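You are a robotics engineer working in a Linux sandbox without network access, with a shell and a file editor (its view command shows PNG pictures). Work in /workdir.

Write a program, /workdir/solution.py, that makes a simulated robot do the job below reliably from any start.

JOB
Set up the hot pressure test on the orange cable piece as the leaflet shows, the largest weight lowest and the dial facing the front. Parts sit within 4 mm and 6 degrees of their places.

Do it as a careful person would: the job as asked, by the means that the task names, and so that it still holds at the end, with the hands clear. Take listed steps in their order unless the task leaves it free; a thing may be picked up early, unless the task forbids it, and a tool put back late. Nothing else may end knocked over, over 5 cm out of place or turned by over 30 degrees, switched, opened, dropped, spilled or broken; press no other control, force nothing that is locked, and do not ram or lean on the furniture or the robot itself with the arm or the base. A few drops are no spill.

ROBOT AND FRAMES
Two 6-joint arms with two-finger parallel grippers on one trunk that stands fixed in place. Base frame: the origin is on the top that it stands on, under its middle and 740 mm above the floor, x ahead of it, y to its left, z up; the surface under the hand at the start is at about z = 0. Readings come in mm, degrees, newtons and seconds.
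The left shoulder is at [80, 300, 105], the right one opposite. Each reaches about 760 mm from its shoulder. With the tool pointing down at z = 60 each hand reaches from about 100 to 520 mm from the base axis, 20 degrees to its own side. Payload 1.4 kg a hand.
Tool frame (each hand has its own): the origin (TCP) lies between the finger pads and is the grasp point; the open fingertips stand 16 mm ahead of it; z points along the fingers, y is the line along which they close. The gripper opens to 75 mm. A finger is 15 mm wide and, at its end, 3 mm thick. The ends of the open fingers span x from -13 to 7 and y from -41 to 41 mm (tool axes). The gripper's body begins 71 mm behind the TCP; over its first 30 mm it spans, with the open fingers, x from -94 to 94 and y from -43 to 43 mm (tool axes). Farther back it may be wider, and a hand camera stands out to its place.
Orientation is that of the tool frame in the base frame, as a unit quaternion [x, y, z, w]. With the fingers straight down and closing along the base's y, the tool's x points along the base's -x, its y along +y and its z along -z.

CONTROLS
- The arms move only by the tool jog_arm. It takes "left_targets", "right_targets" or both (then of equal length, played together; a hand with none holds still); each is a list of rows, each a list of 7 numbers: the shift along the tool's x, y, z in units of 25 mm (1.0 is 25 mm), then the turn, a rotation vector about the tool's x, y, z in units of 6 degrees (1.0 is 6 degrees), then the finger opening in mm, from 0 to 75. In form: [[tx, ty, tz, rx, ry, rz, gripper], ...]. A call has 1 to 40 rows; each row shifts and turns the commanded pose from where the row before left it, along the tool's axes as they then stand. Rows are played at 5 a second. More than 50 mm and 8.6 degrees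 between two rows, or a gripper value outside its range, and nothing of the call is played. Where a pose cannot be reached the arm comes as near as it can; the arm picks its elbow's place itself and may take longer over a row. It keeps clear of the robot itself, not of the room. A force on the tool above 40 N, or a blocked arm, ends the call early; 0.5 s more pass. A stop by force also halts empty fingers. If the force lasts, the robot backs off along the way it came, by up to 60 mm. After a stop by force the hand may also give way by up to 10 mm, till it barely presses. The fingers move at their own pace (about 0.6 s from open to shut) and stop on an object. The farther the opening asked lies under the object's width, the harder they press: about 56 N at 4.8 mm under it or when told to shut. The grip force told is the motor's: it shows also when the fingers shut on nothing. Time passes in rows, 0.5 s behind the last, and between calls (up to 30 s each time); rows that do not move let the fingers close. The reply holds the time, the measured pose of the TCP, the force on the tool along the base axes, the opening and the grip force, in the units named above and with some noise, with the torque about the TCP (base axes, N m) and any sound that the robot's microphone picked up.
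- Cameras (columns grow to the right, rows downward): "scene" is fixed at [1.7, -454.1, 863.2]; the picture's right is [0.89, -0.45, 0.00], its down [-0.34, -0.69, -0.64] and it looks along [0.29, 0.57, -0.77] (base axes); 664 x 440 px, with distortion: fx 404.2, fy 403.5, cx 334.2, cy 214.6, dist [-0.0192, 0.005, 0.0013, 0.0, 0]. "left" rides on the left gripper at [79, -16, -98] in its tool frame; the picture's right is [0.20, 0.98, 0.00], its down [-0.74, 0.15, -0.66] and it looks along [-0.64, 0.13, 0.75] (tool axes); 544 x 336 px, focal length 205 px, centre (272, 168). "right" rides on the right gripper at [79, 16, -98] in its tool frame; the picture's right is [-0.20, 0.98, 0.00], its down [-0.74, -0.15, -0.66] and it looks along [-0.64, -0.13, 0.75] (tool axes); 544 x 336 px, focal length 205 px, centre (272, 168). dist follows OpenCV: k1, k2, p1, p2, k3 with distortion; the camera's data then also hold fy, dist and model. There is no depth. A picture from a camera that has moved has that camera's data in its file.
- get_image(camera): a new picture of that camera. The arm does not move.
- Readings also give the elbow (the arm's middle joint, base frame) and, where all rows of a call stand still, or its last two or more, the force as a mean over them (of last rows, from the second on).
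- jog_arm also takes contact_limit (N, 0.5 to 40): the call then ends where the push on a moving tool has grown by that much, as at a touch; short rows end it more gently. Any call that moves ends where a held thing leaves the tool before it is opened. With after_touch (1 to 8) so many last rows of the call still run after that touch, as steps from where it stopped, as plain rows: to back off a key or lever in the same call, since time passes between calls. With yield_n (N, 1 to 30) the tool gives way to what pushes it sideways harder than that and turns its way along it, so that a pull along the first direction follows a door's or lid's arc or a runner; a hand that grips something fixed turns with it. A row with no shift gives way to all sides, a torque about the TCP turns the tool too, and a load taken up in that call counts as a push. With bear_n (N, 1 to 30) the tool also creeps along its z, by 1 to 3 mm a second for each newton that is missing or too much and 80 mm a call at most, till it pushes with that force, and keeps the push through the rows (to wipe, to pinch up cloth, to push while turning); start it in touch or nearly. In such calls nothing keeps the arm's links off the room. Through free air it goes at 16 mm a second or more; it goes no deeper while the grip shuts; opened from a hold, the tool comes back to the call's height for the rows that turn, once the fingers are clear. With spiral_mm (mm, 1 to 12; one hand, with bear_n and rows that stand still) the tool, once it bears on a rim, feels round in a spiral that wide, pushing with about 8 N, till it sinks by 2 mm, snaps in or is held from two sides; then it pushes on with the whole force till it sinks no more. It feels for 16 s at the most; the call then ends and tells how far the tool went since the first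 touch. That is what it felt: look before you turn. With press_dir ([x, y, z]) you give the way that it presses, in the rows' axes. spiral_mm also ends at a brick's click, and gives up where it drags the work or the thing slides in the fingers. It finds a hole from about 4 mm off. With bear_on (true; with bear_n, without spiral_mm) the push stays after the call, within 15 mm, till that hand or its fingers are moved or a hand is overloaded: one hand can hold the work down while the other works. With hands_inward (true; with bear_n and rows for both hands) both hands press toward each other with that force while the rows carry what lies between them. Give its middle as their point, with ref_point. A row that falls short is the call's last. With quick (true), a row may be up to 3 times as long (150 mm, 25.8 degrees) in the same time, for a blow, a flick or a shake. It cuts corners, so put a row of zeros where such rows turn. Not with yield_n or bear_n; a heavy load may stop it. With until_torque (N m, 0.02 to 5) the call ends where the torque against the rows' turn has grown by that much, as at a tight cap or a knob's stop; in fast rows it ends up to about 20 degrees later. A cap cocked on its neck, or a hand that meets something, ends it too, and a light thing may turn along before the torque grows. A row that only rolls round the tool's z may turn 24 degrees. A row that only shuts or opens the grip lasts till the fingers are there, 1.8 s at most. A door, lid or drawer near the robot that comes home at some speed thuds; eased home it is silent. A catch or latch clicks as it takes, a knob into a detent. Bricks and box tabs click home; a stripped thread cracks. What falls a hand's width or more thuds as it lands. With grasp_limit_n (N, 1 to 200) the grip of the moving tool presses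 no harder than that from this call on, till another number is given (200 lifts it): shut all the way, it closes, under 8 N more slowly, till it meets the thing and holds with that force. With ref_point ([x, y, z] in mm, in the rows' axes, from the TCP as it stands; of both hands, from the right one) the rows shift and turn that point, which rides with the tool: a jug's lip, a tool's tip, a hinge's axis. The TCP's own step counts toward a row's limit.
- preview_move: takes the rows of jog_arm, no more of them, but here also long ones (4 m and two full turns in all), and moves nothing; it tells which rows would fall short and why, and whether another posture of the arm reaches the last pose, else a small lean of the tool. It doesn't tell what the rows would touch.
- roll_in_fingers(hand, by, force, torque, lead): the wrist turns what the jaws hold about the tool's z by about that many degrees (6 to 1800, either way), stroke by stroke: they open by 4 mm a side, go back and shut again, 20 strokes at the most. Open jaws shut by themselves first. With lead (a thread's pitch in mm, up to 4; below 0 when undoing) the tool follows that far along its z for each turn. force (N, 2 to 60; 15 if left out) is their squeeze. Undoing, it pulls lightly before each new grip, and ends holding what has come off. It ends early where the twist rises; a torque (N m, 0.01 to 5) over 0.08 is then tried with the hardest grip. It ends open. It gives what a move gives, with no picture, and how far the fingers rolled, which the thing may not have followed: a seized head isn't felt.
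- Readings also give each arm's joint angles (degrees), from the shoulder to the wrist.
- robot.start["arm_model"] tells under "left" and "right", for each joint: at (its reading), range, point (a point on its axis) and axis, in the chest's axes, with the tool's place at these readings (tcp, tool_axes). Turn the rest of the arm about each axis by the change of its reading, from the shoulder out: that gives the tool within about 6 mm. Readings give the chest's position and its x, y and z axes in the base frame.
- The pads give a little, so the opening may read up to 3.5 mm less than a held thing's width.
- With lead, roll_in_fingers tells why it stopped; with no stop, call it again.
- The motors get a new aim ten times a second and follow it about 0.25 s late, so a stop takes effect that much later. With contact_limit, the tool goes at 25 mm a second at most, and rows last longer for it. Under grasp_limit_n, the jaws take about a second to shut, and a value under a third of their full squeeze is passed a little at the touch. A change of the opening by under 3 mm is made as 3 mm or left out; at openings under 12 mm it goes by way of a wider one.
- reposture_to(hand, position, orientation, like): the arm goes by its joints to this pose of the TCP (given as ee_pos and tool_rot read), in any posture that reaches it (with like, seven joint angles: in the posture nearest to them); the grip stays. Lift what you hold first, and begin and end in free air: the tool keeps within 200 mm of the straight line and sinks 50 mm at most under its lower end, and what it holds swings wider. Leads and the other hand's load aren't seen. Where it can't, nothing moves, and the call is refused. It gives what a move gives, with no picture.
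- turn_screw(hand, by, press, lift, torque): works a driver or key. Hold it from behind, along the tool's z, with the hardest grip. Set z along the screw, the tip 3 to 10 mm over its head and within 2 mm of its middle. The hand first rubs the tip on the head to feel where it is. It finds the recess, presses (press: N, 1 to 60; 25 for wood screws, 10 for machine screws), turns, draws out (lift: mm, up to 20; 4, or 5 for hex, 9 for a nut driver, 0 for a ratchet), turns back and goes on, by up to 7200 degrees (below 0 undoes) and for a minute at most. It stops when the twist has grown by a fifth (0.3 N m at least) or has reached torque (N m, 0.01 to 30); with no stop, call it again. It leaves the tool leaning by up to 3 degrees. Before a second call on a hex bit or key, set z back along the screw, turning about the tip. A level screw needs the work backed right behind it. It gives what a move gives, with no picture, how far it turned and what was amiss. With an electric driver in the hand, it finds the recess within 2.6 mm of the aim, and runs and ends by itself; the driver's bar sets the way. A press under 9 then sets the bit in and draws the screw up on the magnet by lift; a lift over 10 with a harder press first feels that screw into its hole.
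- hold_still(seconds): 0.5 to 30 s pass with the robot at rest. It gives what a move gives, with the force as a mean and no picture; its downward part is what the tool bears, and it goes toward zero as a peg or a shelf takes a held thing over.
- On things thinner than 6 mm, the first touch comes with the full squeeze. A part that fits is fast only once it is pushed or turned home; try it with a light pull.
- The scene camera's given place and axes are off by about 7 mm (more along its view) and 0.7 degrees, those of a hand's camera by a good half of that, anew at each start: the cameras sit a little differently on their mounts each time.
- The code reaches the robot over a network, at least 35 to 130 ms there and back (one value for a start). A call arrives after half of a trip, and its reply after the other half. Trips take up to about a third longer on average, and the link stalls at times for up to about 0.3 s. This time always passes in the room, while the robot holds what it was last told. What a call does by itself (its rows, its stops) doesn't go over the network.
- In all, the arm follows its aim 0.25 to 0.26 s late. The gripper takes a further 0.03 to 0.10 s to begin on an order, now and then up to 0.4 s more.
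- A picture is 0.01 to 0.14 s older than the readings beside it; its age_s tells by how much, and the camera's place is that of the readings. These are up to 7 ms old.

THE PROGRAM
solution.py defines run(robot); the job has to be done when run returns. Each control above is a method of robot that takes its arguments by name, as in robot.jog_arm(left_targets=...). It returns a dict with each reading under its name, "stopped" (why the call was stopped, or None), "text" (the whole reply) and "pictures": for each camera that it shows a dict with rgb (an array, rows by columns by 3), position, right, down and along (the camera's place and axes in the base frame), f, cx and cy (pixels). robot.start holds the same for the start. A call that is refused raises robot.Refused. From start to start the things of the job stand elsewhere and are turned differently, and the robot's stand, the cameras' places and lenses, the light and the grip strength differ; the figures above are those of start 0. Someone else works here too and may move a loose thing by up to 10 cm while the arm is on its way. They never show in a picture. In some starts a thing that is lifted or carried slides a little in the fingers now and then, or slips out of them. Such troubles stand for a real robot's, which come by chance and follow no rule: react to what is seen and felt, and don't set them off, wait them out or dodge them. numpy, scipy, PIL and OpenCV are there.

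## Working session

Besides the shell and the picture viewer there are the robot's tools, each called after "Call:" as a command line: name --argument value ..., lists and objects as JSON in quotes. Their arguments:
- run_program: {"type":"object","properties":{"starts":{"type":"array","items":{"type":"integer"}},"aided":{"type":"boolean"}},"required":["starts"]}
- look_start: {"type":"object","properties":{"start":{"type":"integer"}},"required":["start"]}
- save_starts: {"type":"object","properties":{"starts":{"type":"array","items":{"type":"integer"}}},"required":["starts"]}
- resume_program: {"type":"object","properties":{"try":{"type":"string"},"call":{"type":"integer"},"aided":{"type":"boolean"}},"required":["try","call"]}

Start 0 reads:
time_s: 0.0
left_ee_pos: [397.4, 295.7, 114.8]
left_tool_rot: [-0.001, 1.0, -0.004, -0.007]
left_wrist_force: [0.1, -0.8, -1.0]
left_torque: [-0.01, -0.01, -0.03]
left_finger_gap: 75.0
left_gripper_force: 0.0
left_joint angles: [0.5, 25.2, 0.0, 76.1, 79.4, 89.6, 0.6]
left_elbow: [192.9, 298.9, 343.9]
right_ee_pos: [398.4, -296.3, 120.3]
right_tool_rot: [0.003, 1.0, 0.003, -0.012]
right_wrist_force: [-1.1, 0.1, -0.3]
right_torque: [-0.03, -0.02, -0.02]
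right_finger_gap: 75.0
right_gripper_force: 0.1
right_joint angles: [0.4, 26.2, 0.0, 73.6, 81.6, 89.7, 0.7]
right_elbow: [196.2, -298.9, 342.1]
chest position: [0.1, 0.1, 104.9]
chest axes: [[1.0, 0.0, 0.0], [0.0, 1.0, 0.0], [0.0, 0.0, 1.0]]
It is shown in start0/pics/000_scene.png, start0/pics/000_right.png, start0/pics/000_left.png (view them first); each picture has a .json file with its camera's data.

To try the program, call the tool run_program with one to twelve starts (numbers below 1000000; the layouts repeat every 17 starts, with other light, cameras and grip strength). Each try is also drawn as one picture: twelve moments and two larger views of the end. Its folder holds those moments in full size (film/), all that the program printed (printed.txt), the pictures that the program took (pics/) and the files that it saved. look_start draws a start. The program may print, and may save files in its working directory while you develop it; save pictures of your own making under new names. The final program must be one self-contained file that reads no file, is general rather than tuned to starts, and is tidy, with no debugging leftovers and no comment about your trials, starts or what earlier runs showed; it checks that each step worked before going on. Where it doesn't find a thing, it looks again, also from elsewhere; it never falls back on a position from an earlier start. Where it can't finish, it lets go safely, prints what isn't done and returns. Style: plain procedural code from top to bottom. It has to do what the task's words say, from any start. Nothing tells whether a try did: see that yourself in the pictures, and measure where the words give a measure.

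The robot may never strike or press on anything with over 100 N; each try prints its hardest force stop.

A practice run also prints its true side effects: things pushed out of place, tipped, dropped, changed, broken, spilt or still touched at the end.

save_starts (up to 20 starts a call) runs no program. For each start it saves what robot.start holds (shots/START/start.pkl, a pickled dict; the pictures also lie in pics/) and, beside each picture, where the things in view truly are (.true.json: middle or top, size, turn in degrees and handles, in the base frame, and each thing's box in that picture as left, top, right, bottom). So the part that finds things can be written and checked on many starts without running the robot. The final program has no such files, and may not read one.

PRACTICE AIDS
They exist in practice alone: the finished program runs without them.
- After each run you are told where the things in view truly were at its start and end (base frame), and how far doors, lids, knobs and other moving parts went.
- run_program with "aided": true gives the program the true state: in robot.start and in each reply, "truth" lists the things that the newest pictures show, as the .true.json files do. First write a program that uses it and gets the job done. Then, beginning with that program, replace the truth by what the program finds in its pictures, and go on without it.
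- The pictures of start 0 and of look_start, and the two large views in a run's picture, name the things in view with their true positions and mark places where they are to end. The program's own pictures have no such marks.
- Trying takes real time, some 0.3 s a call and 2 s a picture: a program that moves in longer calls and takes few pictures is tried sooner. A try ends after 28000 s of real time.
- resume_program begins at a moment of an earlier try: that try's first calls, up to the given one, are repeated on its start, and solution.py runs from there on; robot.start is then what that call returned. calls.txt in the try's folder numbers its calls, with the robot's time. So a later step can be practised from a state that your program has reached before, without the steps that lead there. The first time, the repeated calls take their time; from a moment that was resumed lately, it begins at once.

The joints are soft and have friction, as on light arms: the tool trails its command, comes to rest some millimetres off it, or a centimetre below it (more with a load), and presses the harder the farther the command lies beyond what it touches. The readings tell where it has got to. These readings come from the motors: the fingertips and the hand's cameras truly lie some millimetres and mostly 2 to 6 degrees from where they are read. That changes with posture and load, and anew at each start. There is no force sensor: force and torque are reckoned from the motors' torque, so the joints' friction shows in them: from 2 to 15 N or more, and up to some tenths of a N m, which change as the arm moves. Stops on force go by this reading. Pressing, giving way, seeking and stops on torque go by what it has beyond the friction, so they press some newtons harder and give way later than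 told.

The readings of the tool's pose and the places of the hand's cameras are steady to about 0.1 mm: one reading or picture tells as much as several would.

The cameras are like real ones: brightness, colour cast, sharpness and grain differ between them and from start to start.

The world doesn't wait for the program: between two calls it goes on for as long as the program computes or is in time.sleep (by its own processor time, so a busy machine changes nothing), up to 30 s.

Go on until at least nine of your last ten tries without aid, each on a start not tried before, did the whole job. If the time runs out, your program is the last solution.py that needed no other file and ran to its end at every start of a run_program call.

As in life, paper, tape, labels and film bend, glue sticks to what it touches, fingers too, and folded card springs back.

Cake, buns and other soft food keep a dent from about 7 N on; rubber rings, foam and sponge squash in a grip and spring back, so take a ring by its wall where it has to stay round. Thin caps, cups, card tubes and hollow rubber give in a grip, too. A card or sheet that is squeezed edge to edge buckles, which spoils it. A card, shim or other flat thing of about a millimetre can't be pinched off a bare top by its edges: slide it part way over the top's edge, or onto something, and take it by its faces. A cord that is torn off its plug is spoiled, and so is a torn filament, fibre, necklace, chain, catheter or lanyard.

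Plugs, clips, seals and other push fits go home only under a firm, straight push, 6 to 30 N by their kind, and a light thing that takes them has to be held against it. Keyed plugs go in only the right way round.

```bash
cd /workdir; ls -laR . | head -60; cat start0/pics/*.json; nproc; free -g
```

```text
.:
total 16
drwxr-xr-x  4 agent agent 4096 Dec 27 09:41 .
drwxr-xr-x 22 root  root  4096 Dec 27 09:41 ..
drwxr-xr-x  2 agent agent 4096 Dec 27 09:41 pics
drwxr-xr-x  3 agent agent 4096 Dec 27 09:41 start0

./pics:
total 8
drwxr-xr-x 2 agent agent 4096 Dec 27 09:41 .
drwxr-xr-x 4 agent agent 4096 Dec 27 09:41 ..

./start0:
total 12
drwxr-xr-x 3 agent agent 4096 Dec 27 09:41 .
drwxr-xr-x 4 agent agent 4096 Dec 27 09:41 ..
drwxr-xr-x 2 agent agent 4096 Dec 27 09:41 pics

./start0/pics:
total 1004
drwxr-xr-x 2 agent agent   4096 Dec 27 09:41 .
drwxr-xr-x 3 agent agent   4096 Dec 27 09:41 ..
-rw-r--r-- 1 agent agent    195 Jan  1  1970 000_left.json
-rw-r--r-- 1 agent agent 284715 Jan  1  1970 000_left.png
-rw-r--r-- 1 agent agent    196 Jan  1  1970 000_right.json
-rw-r--r-- 1 agent agent 241005 Jan  1  1970 000_right.png
-rw-r--r-- 1 agent agent    268 Jan  1  1970 000_scene.json
-rw-r--r-- 1 agent agent 475592 Jan  1  1970 000_scene.png
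{"position": [320.4, 280.7, 214.0], "right": [-0.203, 0.9792, -0.0037], "down": [0.7468, 0.1572, 0.6461], "along": [0.6333, 0.1284, -0.7632], "f": 205.1, "cx": 272.0, "cy": 168.0, "age_s": 0.086}{"position": [321.9, -280.7, 219.8], "right": [0.2096, 0.9778, 0.0013], "down": [0.7521, -0.162, 0.6389], "along": [0.6249, -0.1329, -0.7693], "f": 205.1, "cx": 272.0, "cy": 168.0, "age_s": 0.089}{"position": [1.7, -454.1, 863.2], "right": [0.8941, -0.4478, 0.0], "down": [-0.3444, -0.6877, -0.6391], "along": [0.2862, 0.5714, -0.7691], "f": 404.2, "cx": 334.2, "cy": 214.6, "fy": 403.5, "dist": [-0.0192, 0.005, 0.0013, 0.0, 0], "model": "radial", "age_s": 0.105}2
               total        used        free      shared  buff/cache   available
Mem:               3           0           3           0           0           3
Swap:              0           0           0
```

View /workdir/start0/pics/000_scene.png

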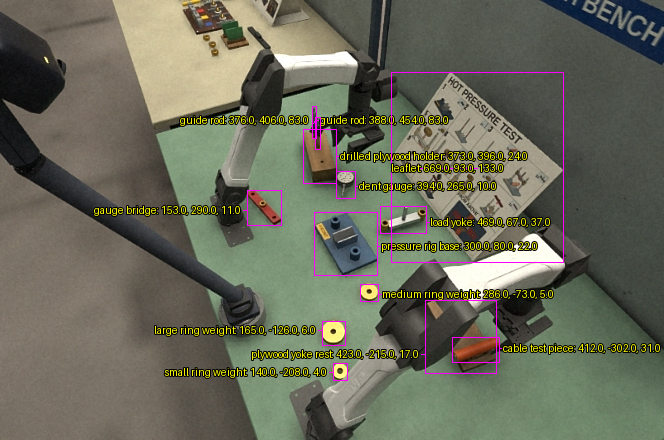

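View /workdir/start0/pics/000_right.png

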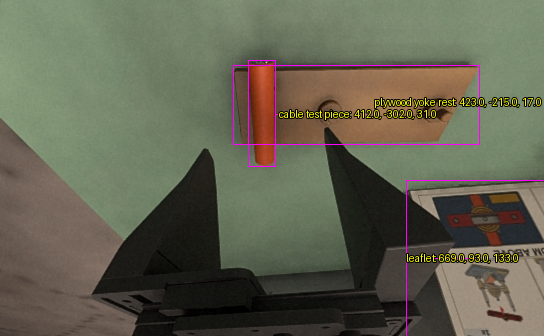

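View /workdir/start0/pics/000_left.png

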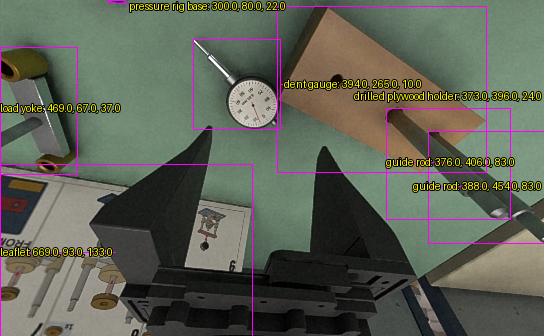

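Call:
save_starts --starts '[0,1,2,3,4,5,6,7,8,9,10,11,12,13,14,15,16]'

```text
shots/0: start.pkl, pics/000_scene.true.json, pics/000_right.true.json, pics/000_left.true.json
shots/1: start.pkl, pics/000_scene.true.json, pics/000_right.true.json, pics/000_left.true.json
shots/2: start.pkl, pics/000_scene.true.json, pics/000_right.true.json, pics/000_left.true.json
shots/3: start.pkl, pics/000_scene.true.json, pics/000_right.true.json, pics/000_left.true.json
shots/4: start.pkl, pics/000_scene.true.json, pics/000_right.true.json, pics/000_left.true.json
shots/5: start.pkl, pics/000_scene.true.json, pics/000_right.true.json, pics/000_left.true.json
shots/6: start.pkl, pics/000_scene.true.json, pics/000_right.true.json, pics/000_left.true.json
shots/7: start.pkl, pics/000_scene.true.json, pics/000_right.true.json, pics/000_left.true.json
shots/8: start.pkl, pics/000_scene.true.json, pics/000_right.true.json, pics/000_left.true.json
shots/9: start.pkl, pics/000_scene.true.json, pics/000_right.true.json, pics/000_left.true.json
shots/10: start.pkl, pics/000_scene.true.json, pics/000_right.true.json, pics/000_left.true.json
shots/11: start.pkl, pics/000_scene.true.json, pics/000_right.true.json, pics/000_left.true.json
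shots/12: start.pkl, pics/000_scene.true.json, pics/000_right.true.json, pics/000_left.true.json
shots/13: start.pkl, pics/000_scene.true.json, pics/000_right.true.json, pics/000_left.true.json
shots/14: start.pkl, pics/000_scene.true.json, pics/000_right.true.json, pics/000_left.true.json
shots/15: start.pkl, pics/000_scene.true.json, pics/000_right.true.json, pics/000_left.true.json
shots/16: start.pkl, pics/000_scene.true.json, pics/000_right.true.json, pics/000_left.true.json
```

Call:
look_start --start 1

```text
time_s: 0.0
left_ee_pos: [398.3, 295.8, 114.2]
left_tool_rot: [0.001, 1.0, -0.004, -0.005]
left_wrist_force: [-0.2, 0.8, 0.3]
left_torque: [0.03, 0.01, -0.04]
left_finger_gap: 75.0
left_gripper_force: 0.0
left_joint angles: [0.4, 25.2, 0.0, 76.2, 79.1, 89.5, 0.4]
left_elbow: [192.1, 299.1, 344.0]
right_ee_pos: [397.2, -296.3, 120.7]
right_tool_rot: [0.001, 1.0, 0.003, -0.016]
right_wrist_force: [-0.1, 0.1, 0.1]
right_torque: [-0.02, -0.02, 0.0]
right_finger_gap: 75.0
right_gripper_force: 0.2
right_joint angles: [0.4, 26.3, 0.0, 73.4, 82.1, 89.7, 0.5]
right_elbow: [197.0, -299.1, 341.8]
chest position: [0.1, 0.0, 105.1]
chest axes: [[1.0, 0.0, 0.0], [0.0, 1.0, 0.0], [0.0, 0.0, 1.0]]
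pictures: runs/002_start1/pics/000_scene.png, runs/002_start1/pics/000_right.png, runs/002_start1/pics/000_left.png
```

```bash
cd /workdir; ls -R shots/0 runs; cat shots/0/pics/000_scene.true.json; echo; python3 -c "
import pickle
s=pickle.load(open('shots/0/start.pkl','rb'))
for k,v in s.items():
    if k=='pictures':
        for c,p in v.items(): print(c,{a:(b if a!='rgb' else b.shape) for a,b in p.items()})
    else: print(k,v)
"; python3 -c "
import cv2,scipy,numpy,sys;print(cv2.__version__,scipy.__version__,numpy.__version__,sys.version)"; pip list 2>/dev/null
```

```text
runs:
002_start1

runs/002_start1:
pics

runs/002_start1/pics:
000_left.json
000_left.png
000_right.json
000_right.png
000_scene.json
000_scene.png

shots/0:
pics
start.pkl

shots/0/pics:
000_left.json
000_left.png
000_left.true.json
000_right.json
000_right.png
000_right.true.json
000_scene.json
000_scene.png
000_scene.true.json
{"time_s": 0.0, "things": [{"name": "guide rod", "centre": [388.0, 454.0, 83.0], "size": [12.0, 12.0, 153.0], "yaw": -104.0, "tilt": 0, "foot_top_z": [6.0, 159.0], "box": [312, 106, 316, 138]}, {"name": "guide rod", "centre": [376.0, 406.0, 83.0], "size": [12.0, 12.0, 153.0], "yaw": -104.0, "tilt": 0, "foot_top_z": [6.0, 159.0], "box": [315, 117, 320, 149]}, {"name": "cable test piece", "centre": [412.0, -302.0, 31.0], "size": [100.0, 22.0, 22.0], "yaw": -7.0, "tilt": 0, "foot_top_z": [20.0, 42.0], "box": [452, 337, 499, 362]}, {"name": "load yoke", "centre": [469.0, 67.0, 37.0], "size": [132.0, 24.0, 75.0], "yaw": 174.0, "tilt": 0, "foot_top_z": [0.0, 75.0], "box": [380, 206, 426, 233]}, {"name": "large ring weight", "centre": [165.0, -126.0, 6.0], "size": [52.0, 52.0, 12.0], "yaw": -69.0, "tilt": 0, "foot_top_z": [0.0, 12.0], "box": [322, 321, 345, 345]}, {"name": "medium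 ring weight", "centre": [286.0, -73.0, 5.0], "size": [42.0, 42.0, 9.0], "yaw": -113.0, "tilt": 0, "foot_top_z": [0.0, 9.0], "box": [360, 284, 378, 301]}, {"name": "small ring weight", "centre": [140.0, -208.0, 4.0], "size": [32.0, 32.0, 8.0], "yaw": -76.0, "tilt": 0, "foot_top_z": [0.0, 8.0], "box": [333, 363, 347, 380]}, {"name": "gauge bridge", "centre": [153.0, 290.0, 11.0], "size": [140.0, 24.0, 22.0], "yaw": -78.0, "tilt": 0, "foot_top_z": [0.0, 22.0], "box": [247, 190, 281, 225]}, {"name": "dent gauge", "centre": [394.0, 265.0, 10.0], "size": [53.0, 20.0, 108.0], "yaw": -35.0, "tilt": 90, "foot_top_z": [0.0, 20.0], "box": [336, 171, 355, 198]}, {"name": "drilled plywood holder", "centre": [373.0, 396.0, 24.0], "size": [180.0, 70.0, 48.0], "yaw": -104.0, "tilt": 0, "foot_top_z": [0.0, 48.0], "box": [303, 129, 336, 183]}, {"name": "plywood yoke rest", "centre": [423.0, -215.0, 17.0], "size": [230.0, 80.0, 34.0], "yaw": -97.0, "tilt": 0, "foot_top_z": [0.0, 34.0], "box": [425, 300, 496, 373]}, {"name": "pressure rig base", "centre": [300.0, 80.0, 22.0], "size": [170.0, 100.0, 43.0], "yaw": -90.0, "tilt": 0, "foot_top_z": [0.0, 43.0], "box": [314, 212, 377, 275]}, {"name": "leaflet", "centre": [669.0, 93.0, 133.0], "size": [420.0, 193.0, 265.0], "yaw": -92.0, "tilt": 0, "foot_top_z": [0.0, 265.0], "box": [391, 72, 563, 262]}]}
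stopped None
text time_s: 0.0
left_ee_pos: [397.4, 295.7, 114.8]
left_tool_rot: [-0.001, 1.0, -0.004, -0.007]
left_wrist_force: [0.1, -0.8, -1.0]
left_torque: [-0.01, -0.01, -0.03]
left_finger_gap: 75.0
left_gripper_force: 0.0
left_joint angles: [0.5, 25.2, 0.0, 76.1, 79.4, 89.6, 0.6]
left_elbow: [192.9, 298.9, 343.9]
right_ee_pos: [398.4, -296.3, 120.3]
right_tool_rot: [0.003, 1.0, 0.003, -0.012]
right_wrist_force: [-1.1, 0.1, -0.3]
right_torque: [-0.03, -0.02, -0.02]
right_finger_gap: 75.0
right_gripper_force: 0.1
right_joint angles: [0.4, 26.2, 0.0, 73.6, 81.6, 89.7, 0.7]
right_elbow: [196.2, -298.9, 342.1]
chest position: [0.1, 0.1, 104.9]
chest axes: [[1.0, 0.0, 0.0], [0.0, 1.0, 0.0], [0.0, 0.0, 1.0]]
time_s 0.0
left_ee_pos [397.4, 295.7, 114.8]
left_tool_rot [-0.001, 1.0, -0.004, -0.007]
left_wrist_force [0.1, -0.8, -1.0]
left_torque [-0.01, -0.01, -0.03]
left_finger_gap 75.0
left_gripper_force 0.0
left_joint angles [0.5, 25.2, 0.0, 76.1, 79.4, 89.6, 0.6]
left_elbow [192.9, 298.9, 343.9]
right_ee_pos [398.4, -296.3, 120.3]
right_tool_rot [0.003, 1.0, 0.003, -0.012]
right_wrist_force [-1.1, 0.1, -0.3]
right_torque [-0.03, -0.02, -0.02]
right_finger_gap 75.0
right_gripper_force 0.1
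right_joint angles [0.4, 26.2, 0.0, 73.6, 81.6, 89.7, 0.7]
right_elbow [196.2, -298.9, 342.1]
chest position [0.1, 0.1, 104.9]
chest axes [[1.0, 0.0, 0.0], [0.0, 1.0, 0.0], [0.0, 0.0, 1.0]]
scene {'position': array([   1.7, -454.1,  863.2]), 'right': array([ 0.8941, -0.4478,  0.    ]), 'down': array([-0.3444, -0.6877, -0.6391]), 'along': array([ 0.2862,  0.5714, -0.7691]), 'f': 404.2, 'cx': 334.2, 'cy': 214.6, 'fy': 403.5, 'dist': array([-0.0192,  0.005 ,  0.0013,  0.    ,  0.    ]), 'model': 'radial', 'age_s': 0.105, 'rgb': (440, 664, 3)}
right {'position': array([ 321.9, -280.7,  219.8]), 'right': array([0.2096, 0.9778, 0.0013]), 'down': array([ 0.7521, -0.162 ,  0.6389]), 'along': array([ 0.6249, -0.1329, -0.7693]), 'f': 205.1, 'cx': 272.0, 'cy': 168.0, 'age_s': 0.089, 'rgb': (336, 544, 3)}
left {'position': array([320.4, 280.7, 214. ]), 'right': array([-0.203 ,  0.9792, -0.0037]), 'down': array([0.7468, 0.1572, 0.6461]), 'along': array([ 0.6333,  0.1284, -0.7632]), 'f': 205.1, 'cx': 272.0, 'cy': 168.0, 'age_s': 0.086, 'rgb': (336, 544, 3)}
arm_model {'left': {'at': [0.47, 25.24, 0.0, 76.11, 79.44, 89.56, 0.57], 'range': [[-148.0, 173.0], [-88.0, 118.0], [0.0, 0.0], [2.0, 175.0], [-88.0, 88.0], [2.0, 178.0], [-118.0, 118.0]], 'point': [[60.0, 300.0, -40.9], [80.0, 299.8, 0.0], [80.0, 299.8, 0.0], [192.6, 298.9, 238.8], [444.6, 296.8, 249.4], [483.1, 296.5, 174.9], [443.1, 296.6, 140.1]], 'axis': [[0.0, 0.0, -1.0], [0.0083, 1.0, 0.0], [0.0, 0.0, 0.0], [0.0083, 1.0, 0.0], [0.0083, 1.0, 0.0], [0.9999, -0.0083, -0.0138], [0.0139, 0.0076, 0.9999]], 'slides': [False, False, False, False, False, False, False], 'tcp': [397.3, 295.5, 9.8], 'tool_axes': [[-0.9999, -0.0018, 0.0139], [-0.0019, 1.0, -0.0076], [-0.0139, -0.0076, -0.9999]]}, 'right': {'at': [0.4, 26.19, 0.0, 73.61,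 81.55, 89.72, 0.7], 'range': [[-148.0, 173.0], [-88.0, 118.0], [0.0, 0.0], [2.0, 175.0], [-88.0, 88.0], [2.0, 178.0], [-118.0, 118.0]], 'point': [[60.0, -300.0, -40.9], [80.0, -299.8, 0.0], [80.0, -299.8, 0.0], [196.5, -299.0, 236.9], [448.1, -297.3, 254.4], [485.9, -297.0, 179.5], [445.6, -297.1, 145.1]], 'axis': [[0.0, 0.0, 1.0], [-0.007, 1.0, 0.0], [0.0, 0.0, 0.0], [-0.007, 1.0, 0.0], [-0.007, 1.0, 0.0], [-0.9997, -0.007, 0.0236], [-0.0236, 0.0047, -0.9997]], 'slides': [False, False, False, False, False, False, False], 'tcp': [398.5, -296.3, 15.2], 'tool_axes': [[-0.9997, 0.0053, 0.0236], [0.0054, 1.0, 0.0045], [-0.0236, 0.0047, -0.9997]]}}
4.12.0 1.16.1 2.3.5 3.13.15 (main, Aug  5 2026, 12:25:43) [GCC 15.3.0]
```

View /workdir/runs/002_start1/pics/000_scene.png

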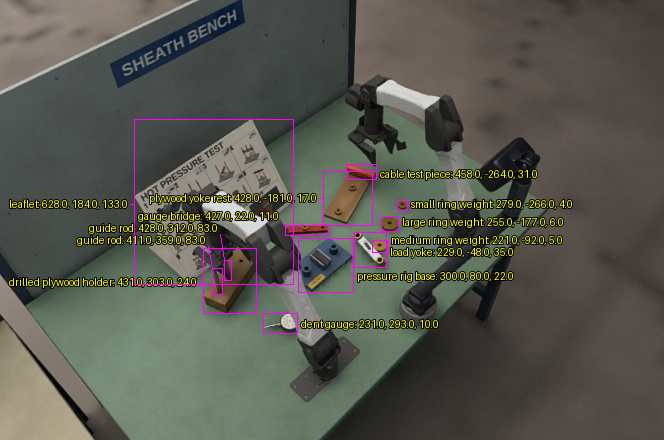

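```bash
cd /workdir; mkdir -p v; cat > mont.py <<'E'
import cv2,numpy as np,sys
def mont(ims,cols,path,labels=None):
    h=max(i.shape[0] for i in ims);w=max(i.shape[1] for i in ims)
    rows=(len(ims)+cols-1)//cols
    M=np.zeros((rows*h,cols*w,3),np.uint8)
    for k,i in enumerate(ims):
        r,c=divmod(k,cols);M[r*h:r*h+i.shape[0],c*w:c*w+i.shape[1]]=i
        if labels: cv2.putText(M,str(labels[k]),(c*w+4,r*h+16),0,0.55,(0,255,255),2)
    cv2.imwrite(path,M)
E
python3 -c "
from mont import *
for j,rg in enumerate([range(0,6),range(6,12),range(12,17)]):
    mont([cv2.imread(f'shots/{i}/pics/000_scene.png') for i in rg],3,f'v/sc{j}.png',list(rg))
import json
for i in range(17):
    t=json.load(open(f'shots/{i}/pics/000_scene.true.json'))['things']
    c=json.load(open(f'shots/{i}/pics/000_scene.json'))
    print(i,c['position'],c['f'])
    for x in t: print('    ',x['name'],x['centre'],x['size'],x['yaw'],x['tilt'],x['foot_top_z'], {k:v for k,v in x.items() if k not in ('name','centre','size','yaw','tilt','foot_top_z','box')} or '')
"
```

```text
0 [1.7, -454.1, 863.2] 404.2
     guide rod [388.0, 454.0, 83.0] [12.0, 12.0, 153.0] -104.0 0 [6.0, 159.0] 
     guide rod [376.0, 406.0, 83.0] [12.0, 12.0, 153.0] -104.0 0 [6.0, 159.0] 
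     cable test piece [412.0, -302.0, 31.0] [100.0, 22.0, 22.0] -7.0 0 [20.0, 42.0] 
     load yoke [469.0, 67.0, 37.0] [132.0, 24.0, 75.0] 174.0 0 [0.0, 75.0] 
     large ring weight [165.0, -126.0, 6.0] [52.0, 52.0, 12.0] -69.0 0 [0.0, 12.0] 
     medium ring weight [286.0, -73.0, 5.0] [42.0, 42.0, 9.0] -113.0 0 [0.0, 9.0] 
     small ring weight [140.0, -208.0, 4.0] [32.0, 32.0, 8.0] -76.0 0 [0.0, 8.0] 
     gauge bridge [153.0, 290.0, 11.0] [140.0, 24.0, 22.0] -78.0 0 [0.0, 22.0] 
     dent gauge [394.0, 265.0, 10.0] [53.0, 20.0, 108.0] -35.0 90 [0.0, 20.0] 
     drilled plywood holder [373.0, 396.0, 24.0] [180.0, 70.0, 48.0] -104.0 0 [0.0, 48.0] 
     plywood yoke rest [423.0, -215.0, 17.0] [230.0, 80.0, 34.0] -97.0 0 [0.0, 34.0] 
     pressure rig base [300.0, 80.0, 22.0] [170.0, 100.0, 43.0] -90.0 0 [0.0, 43.0] 
     leaflet [669.0, 93.0, 133.0] [420.0, 193.0, 265.0] -92.0 0 [0.0, 265.0] 
1 [-429.0, 765.1, 1429.7] 589.5
     guide rod [411.0, 359.0, 83.0] [12.0, 12.0, 153.0] -71.0 0 [6.0, 159.0] 
     guide rod [428.0, 312.0, 83.0] [12.0, 12.0, 153.0] -71.0 0 [6.0, 159.0] 
     cable test piece [458.0, -264.0, 31.0] [100.0, 22.0, 22.0] 20.0 0 [20.0, 42.0] 
     load yoke [229.0, -48.0, 35.0] [132.0, 24.0, 75.0] -11.0 23 [-4.0, 74.0] 
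     large ring weight [255.0, -177.0, 6.0] [52.0, 52.0, 12.0] 53.0 0 [0.0, 12.0] 
     medium ring weight [221.0, -92.0, 5.0] [42.0, 42.0, 9.0] -113.0 0 [0.0, 9.0] 
     small ring weight [279.0, -266.0, 4.0] [32.0, 32.0, 8.0] -80.0 0 [0.0, 8.0] 
     gauge bridge [427.0, 22.0, 11.0] [140.0, 24.0, 22.0] 49.0 0 [0.0, 22.0] 
     dent gauge [231.0, 293.0, 10.0] [53.0, 20.0, 108.0] 146.0 90 [0.0, 20.0] 
     drilled plywood holder [431.0, 303.0, 24.0] [180.0, 70.0, 48.0] -71.0 0 [0.0, 48.0] 
     plywood yoke rest [428.0, -181.0, 17.0] [230.0, 80.0, 34.0] -70.0 0 [0.0, 34.0] 
     leaflet [628.0, 184.0, 133.0] [420.0, 193.0, 265.0] -88.0 0 [0.0, 265.0] 
     pressure rig base [300.0, 80.0, 22.0] [170.0, 100.0, 43.0] -90.0 0 [0.0, 43.0] 
2 [-81.3, 454.3, 840.5] 520.2
     guide rod [422.0, 333.0, 83.0] [12.0, 12.0, 153.0] -66.0 0 [6.0, 159.0] 
     guide rod [442.0, 287.0, 83.0] [12.0, 12.0, 153.0] -66.0 0 [6.0, 159.0] 
     cable test piece [379.0, -313.0, 31.0] [100.0, 22.0, 22.0] 0.0 0 [20.0, 42.0] 
     load yoke [163.0, 10.0, 37.0] [132.0, 24.0, 75.0] 103.0 13 [-2.0, 76.0] 
     large ring weight [289.0, -199.0, 6.0] [52.0, 52.0, 12.0] -79.0 0 [0.0, 12.0] 
     medium ring weight [179.0, 19.0, 5.0] [42.0, 42.0, 9.0] -120.0 0 [0.0, 9.0] 
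     small ring weight [214.0, -145.0, 4.0] [32.0, 32.0, 8.0] -98.0 0 [0.0, 8.0] 
     gauge bridge [197.0, 205.0, 11.0] [140.0, 24.0, 22.0] 79.0 0 [0.0, 22.0] 
     dent gauge [469.0, 23.0, 10.0] [53.0, 20.0, 108.0] 142.0 90 [0.0, 20.0] 
     drilled plywood holder [446.0, 278.0, 24.0] [180.0, 70.0, 48.0] -66.0 0 [0.0, 48.0] 
     plywood yoke rest [379.0, -225.0, 17.0] [230.0, 80.0, 34.0] -90.0 0 [0.0, 34.0] 
     pressure rig base [300.0, 80.0, 22.0] [170.0, 100.0, 43.0] -90.0 0 [0.0, 43.0] 
     leaflet [661.0, 123.0, 133.0] [420.0, 193.0, 265.0] -91.0 0 [0.0, 265.0] 
3 [96.1, -84.7, 1038.6] 391.9
     guide rod [408.0, 367.0, 83.0] [12.0, 12.0, 153.0] -99.0 0 [6.0, 159.0] 
     guide rod [400.0, 317.0, 83.0] [12.0, 12.0, 153.0] -99.0 0 [6.0, 159.0] 
     cable test piece [442.0, -343.0, 31.0] [100.0, 22.0, 22.0] 6.0 0 [20.0, 42.0] 
     load yoke [199.0, -310.0, 37.0] [132.0, 24.0, 75.0] -89.0 0 [0.0, 75.0] 
     large ring weight [333.0, -258.0, 6.0] [52.0, 52.0, 12.0] -80.0 0 [0.0, 12.0] 
     medium ring weight [404.0, -69.0, 5.0] [42.0, 42.0, 9.0] -153.0 0 [0.0, 9.0] 
     small ring weight [256.0, -198.0, 4.0] [32.0, 32.0, 8.0] -99.0 0 [0.0, 8.0] 
     gauge bridge [265.0, 325.0, 11.0] [140.0, 24.0, 22.0] 22.0 0 [0.0, 22.0] 
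     dent gauge [463.0, 57.0, 10.0] [53.0, 20.0, 108.0] 34.0 90 [0.0, 20.0] 
     drilled plywood holder [398.0, 308.0, 24.0] [180.0, 70.0, 48.0] -99.0 0 [0.0, 48.0] 
     plywood yoke rest [433.0, -256.0, 17.0] [230.0, 80.0, 34.0] -84.0 0 [0.0, 34.0] 
     pressure rig base [300.0, 30.0, 22.0] [170.0, 100.0, 43.0] -90.0 0 [0.0, 43.0] 
     leaflet [610.0, 13.0, 133.0] [420.0, 193.0, 265.0] -89.0 0 [0.0, 265.0] 
4 [-256.3, 190.7, 780.6] 412.8
     guide rod [695.0, -137.0, 83.0] [12.0, 12.0, 153.0] -166.0 0 [6.0, 159.0] 
     guide rod [647.0, -149.0, 83.0] [12.0, 12.0, 153.0] -166.0 0 [6.0, 159.0] 
     cable test piece [133.0, -101.0, 31.0] [100.0, 22.0, 22.0] -103.0 0 [20.0, 42.0] 
     load yoke [77.0, 81.0, 37.0] [132.0, 24.0, 75.0] 171.0 0 [0.0, 75.0] 
     large ring weight [247.0, 19.0, 6.0] [52.0, 52.0, 12.0] -155.0 0 [0.0, 12.0] 
     medium ring weight [342.0, 58.0, 5.0] [42.0, 42.0, 9.0] 139.0 0 [0.0, 9.0] 
     small ring weight [146.0, 135.0, 4.0] [32.0, 32.0, 8.0] -174.0 0 [0.0, 8.0] 
     gauge bridge [621.0, 105.0, 11.0] [140.0, 24.0, 22.0] -73.0 0 [0.0, 22.0] 
     dent gauge [418.0, -156.0, 10.0] [53.0, 20.0, 108.0] -59.0 90 [0.0, 20.0] 
     leaflet [366.0, -373.0, 133.0] [420.0, 193.0, 265.0] -176.0 0 [0.0, 265.0] 
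     plywood yoke rest [219.0, -121.0, 17.0] [230.0, 80.0, 34.0] 167.0 0 [0.0, 34.0] 
     pressure rig base [480.0, 0.0, 22.0] [170.0, 100.0, 43.0] 180.0 0 [0.0, 43.0] 
     drilled plywood holder [637.0, -151.0, 24.0] [180.0, 70.0, 48.0] -166.0 0 [0.0, 48.0] 
5 [-822.4, -1362.0, 1068.0] 589.5
     guide rod [351.0, 41.0, 83.0] [12.0, 12.0, 153.0] -127.0 0 [6.0, 159.0] 
     guide rod [321.0, 1.0, 83.0] [12.0, 12.0, 153.0] -127.0 0 [6.0, 159.0] 
     cable test piece [315.0, -559.0, 31.0] [100.0, 22.0, 22.0] 8.0 0 [20.0, 42.0] 
     load yoke [129.0, -678.0, 12.0] [132.0, 24.0, 75.0] -154.0 90 [0.0, 24.0] 
     large ring weight [150.0, -474.0, 6.0] [52.0, 52.0, 12.0] 42.0 0 [0.0, 12.0] 
     medium ring weight [140.0, -387.0, 5.0] [42.0, 42.0, 9.0] -76.0 0 [0.0, 9.0] 
     small ring weight [153.0, -577.0, 4.0] [32.0, 32.0, 8.0] -100.0 0 [0.0, 8.0] 
     gauge bridge [-22.0, -159.0, 11.0] [140.0, 24.0, 22.0] -83.0 0 [0.0, 22.0] 
     dent gauge [345.0, -205.0, 10.0] [53.0, 20.0, 108.0] 154.0 90 [0.0, 20.0] 
     leaflet [537.0, -282.0, 133.0] [420.0, 193.0, 265.0] -98.0 0 [0.0, 265.0] 
     plywood yoke rest [302.0, -472.0, 17.0] [230.0, 80.0, 34.0] -82.0 0 [0.0, 34.0] 
     pressure rig base [200.0, -220.0, 22.0] [170.0, 100.0, 43.0] -90.0 0 [0.0, 43.0] 
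     drilled plywood holder [315.0, -7.0, 24.0] [180.0, 70.0, 48.0] -127.0 0 [0.0, 48.0] 
6 [-234.4, 951.6, 981.6] 589.5
     guide rod [268.0, 423.0, 83.0] [12.0, 12.0, 153.0] -80.0 0 [6.0, 159.0] 
     guide rod [277.0, 374.0, 83.0] [12.0, 12.0, 153.0] -80.0 0 [6.0, 159.0] 
     cable test piece [379.0, -252.0, 31.0] [100.0, 22.0, 22.0] -26.0 0 [20.0, 42.0] 
     load yoke [508.0, -136.0, 40.0] [132.0, 24.0, 75.0] 112.0 6 [-4.0, 85.0] 
     large ring weight [215.0, -200.0, 6.0] [52.0, 52.0, 12.0] -105.0 0 [0.0, 12.0] 
     medium ring weight [156.0, -53.0, 5.0] [42.0, 42.0, 9.0] -65.0 0 [0.0, 9.0] 
     small ring weight [283.0, -186.0, 4.0] [32.0, 32.0, 8.0] -107.0 0 [0.0, 8.0] 
     gauge bridge [378.0, 466.0, 11.0] [140.0, 24.0, 22.0] 96.0 0 [0.0, 22.0] 
     dent gauge [183.0, 66.0, 10.0] [53.0, 20.0, 108.0] 90.0 90 [0.0, 20.0] 
     plywood yoke rest [418.0, -174.0, 17.0] [230.0, 80.0, 34.0] -116.0 0 [0.0, 34.0] 
     drilled plywood holder [279.0, 364.0, 24.0] [180.0, 70.0, 48.0] -80.0 0 [0.0, 48.0] 
     pressure rig base [300.0, 80.0, 22.0] [170.0, 100.0, 43.0] -90.0 0 [0.0, 43.0] 
7 [-309.3, -449.0, 625.3] 589.5
     guide rod [427.0, 356.0, 83.0] [12.0, 12.0, 153.0] -103.0 0 [6.0, 159.0] 
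     guide rod [416.0, 307.0, 83.0] [12.0, 12.0, 153.0] -103.0 0 [6.0, 159.0] 
     cable test piece [433.0, -282.0, 31.0] [100.0, 22.0, 22.0] 10.0 0 [20.0, 42.0] 
     load yoke [299.0, -87.0, 37.0] [132.0, 24.0, 75.0] -69.0 0 [0.0, 75.0] 
     large ring weight [167.0, -188.0, 6.0] [52.0, 52.0, 12.0] -101.0 0 [0.0, 12.0] 
     medium ring weight [218.0, -61.0, 5.0] [42.0, 42.0, 9.0] -62.0 0 [0.0, 9.0] 
     small ring weight [300.0, -306.0, 4.0] [32.0, 32.0, 8.0] 179.0 0 [0.0, 8.0] 
     gauge bridge [146.0, 68.0, 11.0] [140.0, 24.0, 22.0] 73.0 0 [0.0, 22.0] 
     dent gauge [466.0, 105.0, 10.0] [53.0, 20.0, 108.0] -153.0 90 [0.0, 20.0] 
     drilled plywood holder [414.0, 297.0, 24.0] [180.0, 70.0, 48.0] -103.0 0 [0.0, 48.0] 
     plywood yoke rest [418.0, -196.0, 17.0] [230.0, 80.0, 34.0] -80.0 0 [0.0, 34.0] 
     pressure rig base [300.0, 80.0, 22.0] [170.0, 100.0, 43.0] -90.0 0 [0.0, 43.0] 
     leaflet [657.0, 63.0, 133.0] [420.0, 193.0, 265.0] -96.0 0 [0.0, 265.0] 
8 [-200.1, -775.1, 916.2] 589.5
     guide rod [384.0, 388.0, 83.0] [12.0, 12.0, 153.0] -96.0 0 [6.0, 159.0] 
     guide rod [379.0, 338.0, 83.0] [12.0, 12.0, 153.0] -96.0 0 [6.0, 159.0] 
     cable test piece [411.0, -268.0, 31.0] [100.0, 22.0, 22.0] 0.0 0 [20.0, 42.0] 
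     load yoke [405.0, 131.0, 37.0] [132.0, 24.0, 75.0] 66.0 0 [0.0, 75.0] 
     medium ring weight [161.0, 24.0, 5.0] [42.0, 42.0, 9.0] -96.0 0 [0.0, 9.0] 
     small ring weight [286.0, -256.0, 4.0] [32.0, 32.0, 8.0] -63.0 0 [0.0, 8.0] 
     gauge bridge [125.0, 137.0, 11.0] [140.0, 24.0, 22.0] -2.0 0 [0.0, 22.0] 
     dent gauge [238.0, 392.0, 10.0] [53.0, 20.0, 108.0] 170.0 90 [0.0, 20.0] 
     drilled plywood holder [378.0, 328.0, 24.0] [180.0, 70.0, 48.0] -96.0 0 [0.0, 48.0] 
     plywood yoke rest [411.0, -180.0, 17.0] [230.0, 80.0, 34.0] -90.0 0 [0.0, 34.0] 
     pressure rig base [300.0, 80.0, 22.0] [170.0, 100.0, 43.0] -90.0 0 [0.0, 43.0] 
     leaflet [629.0, 63.0, 133.0] [420.0, 193.0, 265.0] -88.0 0 [0.0, 265.0] 
9 [169.9, 253.3, 965.0] 554.5
     guide rod [475.0, 226.0, 83.0] [12.0, 12.0, 153.0] -110.0 0 [6.0, 159.0] 
     guide rod [458.0, 179.0, 83.0] [12.0, 12.0, 153.0] -110.0 0 [6.0, 159.0] 
     cable test piece [402.0, -371.0, 31.0] [100.0, 22.0, 22.0] -5.0 0 [20.0, 42.0] 
     load yoke [138.0, 22.0, 37.0] [132.0, 24.0, 75.0] -122.0 0 [0.0, 75.0] 
     large ring weight [180.0, -256.0, 6.0] [52.0, 52.0, 12.0] -139.0 0 [0.0, 12.0] 
     medium ring weight [199.0, -159.0, 5.0] [42.0, 42.0, 9.0] -85.0 0 [0.0, 9.0] 
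     small ring weight [301.0, -282.0, 4.0] [32.0, 32.0, 8.0] -104.0 0 [0.0, 8.0] 
     gauge bridge [305.0, 155.0, 11.0] [140.0, 24.0, 22.0] 60.0 0 [0.0, 22.0] 
     dent gauge [167.0, 126.0, 10.0] [53.0, 20.0, 108.0] -99.0 90 [0.0, 20.0] 
     plywood yoke rest [410.0, -283.0, 17.0] [230.0, 80.0, 34.0] -95.0 0 [0.0, 34.0] 
     drilled plywood holder [455.0, 170.0, 24.0] [180.0, 70.0, 48.0] -110.0 0 [0.0, 48.0] 
     pressure rig base [300.0, -20.0, 22.0] [170.0, 100.0, 43.0] -90.0 0 [0.0, 43.0] 
     leaflet [659.0, -1.0, 133.0] [420.0, 193.0, 265.0] -91.0 0 [0.0, 265.0] 
10 [151.1, 475.3, 1043.4] 353.9
     guide rod [264.0, 509.0, 83.0] [12.0, 12.0, 153.0] -61.0 0 [6.0, 159.0] 
     guide rod [288.0, 465.0, 83.0] [12.0, 12.0, 153.0] -61.0 0 [6.0, 159.0] 
     cable test piece [469.0, -196.0, 31.0] [100.0, 22.0, 22.0] 12.0 0 [20.0, 42.0] 
     load yoke [449.0, 198.0, 37.0] [132.0, 24.0, 75.0] 153.0 0 [0.0, 75.0] 
     large ring weight [186.0, 12.0, 6.0] [52.0, 52.0, 12.0] -106.0 0 [0.0, 12.0] 
     medium ring weight [301.0, -28.0, 5.0] [42.0, 42.0, 9.0] 52.0 0 [0.0, 9.0] 
     small ring weight [273.0, -210.0, 4.0] [32.0, 32.0, 8.0] -55.0 0 [0.0, 8.0] 
     gauge bridge [205.0, 315.0, 11.0] [140.0, 24.0, 22.0] -4.0 0 [0.0, 22.0] 
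     dent gauge [545.0, 396.0, 10.0] [53.0, 20.0, 108.0] -105.0 90 [0.0, 20.0] 
     pressure rig base [300.0, 180.0, 22.0] [170.0, 100.0, 43.0] -90.0 0 [0.0, 43.0] 
     drilled plywood holder [293.0, 457.0, 24.0] [180.0, 70.0, 48.0] -61.0 0 [0.0, 48.0] 
     plywood yoke rest [450.0, -110.0, 17.0] [230.0, 80.0, 34.0] -78.0 0 [0.0, 34.0] 
     leaflet [675.0, 112.0, 133.0] [420.0, 193.0, 265.0] -93.0 0 [0.0, 265.0] 
11 [-389.2, -732.3, 962.5] 589.5
     guide rod [299.0, 375.0, 83.0] [12.0, 12.0, 153.0] -54.0 0 [6.0, 159.0] 
     guide rod [329.0, 335.0, 83.0] [12.0, 12.0, 153.0] -54.0 0 [6.0, 159.0] 
     cable test piece [329.0, -361.0, 31.0] [100.0, 22.0, 22.0] -13.0 0 [20.0, 42.0] 
     load yoke [338.0, -194.0, 49.0] [132.0, 24.0, 75.0] 151.0 0 [12.0, 87.0] 
     large ring weight [140.0, -189.0, 6.0] [52.0, 52.0, 12.0] -80.0 0 [0.0, 12.0] 
     medium ring weight [216.0, -145.0, 5.0] [42.0, 42.0, 9.0] 149.0 0 [0.0, 9.0] 
     small ring weight [194.0, -338.0, 4.0] [32.0, 32.0, 8.0] -71.0 0 [0.0, 8.0] 
     gauge bridge [72.0, 158.0, 11.0] [140.0, 24.0, 22.0] -1.0 0 [0.0, 22.0] 
     dent gauge [402.0, 20.0, 10.0] [53.0, 20.0, 108.0] 80.0 90 [0.0, 20.0] 
     drilled plywood holder [335.0, 327.0, 24.0] [180.0, 70.0, 48.0] -54.0 0 [0.0, 48.0] 
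     plywood yoke rest [348.0, -275.0, 17.0] [230.0, 80.0, 34.0] -103.0 0 [0.0, 34.0] 
     leaflet [610.0, 99.0, 133.0] [420.0, 193.0, 265.0] -92.0 0 [0.0, 265.0] 
     pressure rig base [250.0, 30.0, 22.0] [170.0, 100.0, 43.0] -90.0 0 [0.0, 43.0] 
12 [-326.3, 932.0, 874.0] 589.5
     guide rod [446.0, 275.0, 83.0] [12.0, 12.0, 153.0] -69.0 0 [6.0, 159.0] 
     guide rod [464.0, 228.0, 83.0] [12.0, 12.0, 153.0] -69.0 0 [6.0, 159.0] 
     cable test piece [450.0, -261.0, 31.0] [100.0, 22.0, 22.0] -5.0 0 [20.0, 42.0] 
     load yoke [198.0, -145.0, 37.0] [132.0, 24.0, 75.0] -88.0 0 [0.0, 75.0] 
     large ring weight [263.0, -173.0, 6.0] [52.0, 52.0, 12.0] -86.0 0 [0.0, 12.0] 
     medium ring weight [270.0, -71.0, 5.0] [42.0, 42.0, 9.0] 147.0 0 [0.0, 9.0] 
     small ring weight [364.0, -198.0, 4.0] [32.0, 32.0, 8.0] -31.0 0 [0.0, 8.0] 
     gauge bridge [482.0, 394.0, 11.0] [140.0, 24.0, 22.0] 149.0 0 [0.0, 22.0] 
     dent gauge [252.0, 311.0, 10.0] [53.0, 20.0, 108.0] 167.0 90 [0.0, 20.0] 
     drilled plywood holder [467.0, 219.0, 24.0] [180.0, 70.0, 48.0] -69.0 0 [0.0, 48.0] 
     plywood yoke rest [458.0, -174.0, 17.0] [230.0, 80.0, 34.0] -95.0 0 [0.0, 34.0] 
     pressure rig base [300.0, 80.0, 22.0] [170.0, 100.0, 43.0] -90.0 0 [0.0, 43.0] 
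     leaflet [677.0, 143.0, 133.0] [420.0, 193.0, 265.0] -89.0 0 [0.0, 265.0] 
13 [-249.3, 409.2, 703.1] 574.2
     guide rod [382.0, 151.0, 83.0] [12.0, 12.0, 153.0] -52.0 0 [6.0, 159.0] 
     guide rod [413.0, 111.0, 83.0] [12.0, 12.0, 153.0] -52.0 0 [6.0, 159.0] 
     cable test piece [371.0, -503.0, 31.0] [100.0, 22.0, 22.0] -12.0 0 [20.0, 42.0] 
     load yoke [223.0, -304.0, 39.0] [132.0, 24.0, 75.0] -154.0 5 [-4.0, 82.0] 
     large ring weight [176.0, -388.0, 6.0] [52.0, 52.0, 12.0] -99.0 0 [0.0, 12.0] 
     medium ring weight [261.0, -291.0, 5.0] [42.0, 42.0, 9.0] -7.0 0 [0.0, 9.0] 
     small ring weight [255.0, -387.0, 4.0] [32.0, 32.0, 8.0] 18.0 0 [0.0, 8.0] 
     gauge bridge [160.0, 46.0, 11.0] [140.0, 24.0, 22.0] -30.0 0 [0.0, 22.0] 
     dent gauge [186.0, -159.0, 10.0] [53.0, 20.0, 108.0] 0.0 90 [0.0, 20.0] 
     plywood yoke rest [389.0, -417.0, 17.0] [230.0, 80.0, 34.0] -102.0 0 [0.0, 34.0] 
     drilled plywood holder [419.0, 103.0, 24.0] [180.0, 70.0, 48.0] -52.0 0 [0.0, 48.0] 
     pressure rig base [300.0, -120.0, 22.0] [170.0, 100.0, 43.0] -90.0 0 [0.0, 43.0] 
     leaflet [651.0, -134.0, 133.0] [420.0, 193.0, 265.0] -92.0 0 [0.0, 265.0] 
14 [139.9, 143.6, 1049.4] 506.3
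     guide rod [438.0, 417.0, 83.0] [12.0, 12.0, 153.0] -94.0 0 [6.0, 159.0] 
     cable test piece [447.0, -290.0, 31.0] [100.0, 22.0, 22.0] 8.0 0 [20.0, 42.0] 
     load yoke [542.0, -124.0, 12.0] [132.0, 24.0, 75.0] -99.0 90 [0.0, 24.0] 
     large ring weight [184.0, -188.0, 6.0] [52.0, 52.0, 12.0] -87.0 0 [0.0, 12.0] 
     medium ring weight [261.0, -96.0, 5.0] [42.0, 42.0, 9.0] -127.0 0 [0.0, 9.0] 
     small ring weight [249.0, -176.0, 4.0] [32.0, 32.0, 8.0] -67.0 0 [0.0, 8.0] 
     gauge bridge [203.0, 268.0, 11.0] [140.0, 24.0, 22.0] -80.0 0 [0.0, 22.0] 
     dent gauge [156.0, 131.0, 10.0] [53.0, 20.0, 108.0] -61.0 90 [0.0, 20.0] 
     drilled plywood holder [434.0, 357.0, 24.0] [180.0, 70.0, 48.0] -94.0 0 [0.0, 48.0] 
     plywood yoke rest [434.0, -203.0, 17.0] [230.0, 80.0, 34.0] -82.0 0 [0.0, 34.0] 
     pressure rig base [300.0, 80.0, 22.0] [170.0, 100.0, 43.0] -90.0 0 [0.0, 43.0] 
     leaflet [652.0, 93.0, 133.0] [420.0, 193.0, 265.0] -88.0 0 [0.0, 265.0] 
15 [-362.9, -722.5, 988.1] 589.5
     guide rod [379.0, 492.0, 83.0] [12.0, 12.0, 153.0] -97.0 0 [6.0, 159.0] 
     guide rod [372.0, 442.0, 83.0] [12.0, 12.0, 153.0] -97.0 0 [6.0, 159.0] 
     cable test piece [443.0, -191.0, 31.0] [100.0, 22.0, 22.0] 4.0 0 [20.0, 42.0] 
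     load yoke [324.0, -6.0, 37.0] [132.0, 24.0, 75.0] -162.0 0 [0.0, 75.0] 
     large ring weight [186.0, 17.0, 6.0] [52.0, 52.0, 12.0] -102.0 0 [0.0, 12.0] 
     medium ring weight [294.0, 15.0, 5.0] [42.0, 42.0, 9.0] 2.0 0 [0.0, 9.0] 
     small ring weight [127.0, -186.0, 4.0] [32.0, 32.0, 8.0] 110.0 0 [0.0, 8.0] 
     gauge bridge [217.0, 389.0, 11.0] [140.0, 24.0, 22.0] 125.0 0 [0.0, 22.0] 
     dent gauge [420.0, 128.0, 10.0] [53.0, 20.0, 108.0] 154.0 90 [0.0, 20.0] 
     drilled plywood holder [371.0, 432.0, 24.0] [180.0, 70.0, 48.0] -97.0 0 [0.0, 48.0] 
     plywood yoke rest [436.0, -103.0, 17.0] [230.0, 80.0, 34.0] -86.0 0 [0.0, 34.0] 
     pressure rig base [300.0, 180.0, 22.0] [170.0, 100.0, 43.0] -90.0 0 [0.0, 43.0] 
     leaflet [617.0, 303.0, 133.0] [420.0, 193.0, 265.0] -91.0 0 [0.0, 265.0] 
16 [-800.5, -1332.4, 1528.4] 589.5
     guide rod [362.0, 285.0, 83.0] [12.0, 12.0, 153.0] -84.0 0 [6.0, 159.0] 
     guide rod [368.0, 235.0, 83.0] [12.0, 12.0, 153.0] -84.0 0 [6.0, 159.0] 
     cable test piece [428.0, -385.0, 31.0] [100.0, 22.0, 22.0] 14.0 0 [20.0, 42.0] 
     load yoke [259.0, -344.0, 37.0] [132.0, 24.0, 75.0] -67.0 0 [0.0, 75.0] 
     medium ring weight [204.0, -115.0, 5.0] [42.0, 42.0, 9.0] 64.0 0 [0.0, 9.0] 
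     small ring weight [227.0, -366.0, 4.0] [32.0, 32.0, 8.0] -118.0 0 [0.0, 8.0] 
     gauge bridge [112.0, 77.0, 11.0] [140.0, 24.0, 22.0] -50.0 0 [0.0, 22.0] 
     dent gauge [272.0, 268.0, 10.0] [53.0, 20.0, 108.0] -119.0 90 [0.0, 20.0] 
     plywood yoke rest [407.0, -300.0, 17.0] [230.0, 80.0, 34.0] -76.0 0 [0.0, 34.0] 
     drilled plywood holder [369.0, 225.0, 24.0] [180.0, 70.0, 48.0] -84.0 0 [0.0, 48.0] 
     pressure rig base [300.0, -20.0, 22.0] [170.0, 100.0, 43.0] -90.0 0 [0.0, 43.0] 
     leaflet [640.0, 32.0, 133.0] [420.0, 193.0, 265.0] -96.0 0 [0.0, 265.0] 
```

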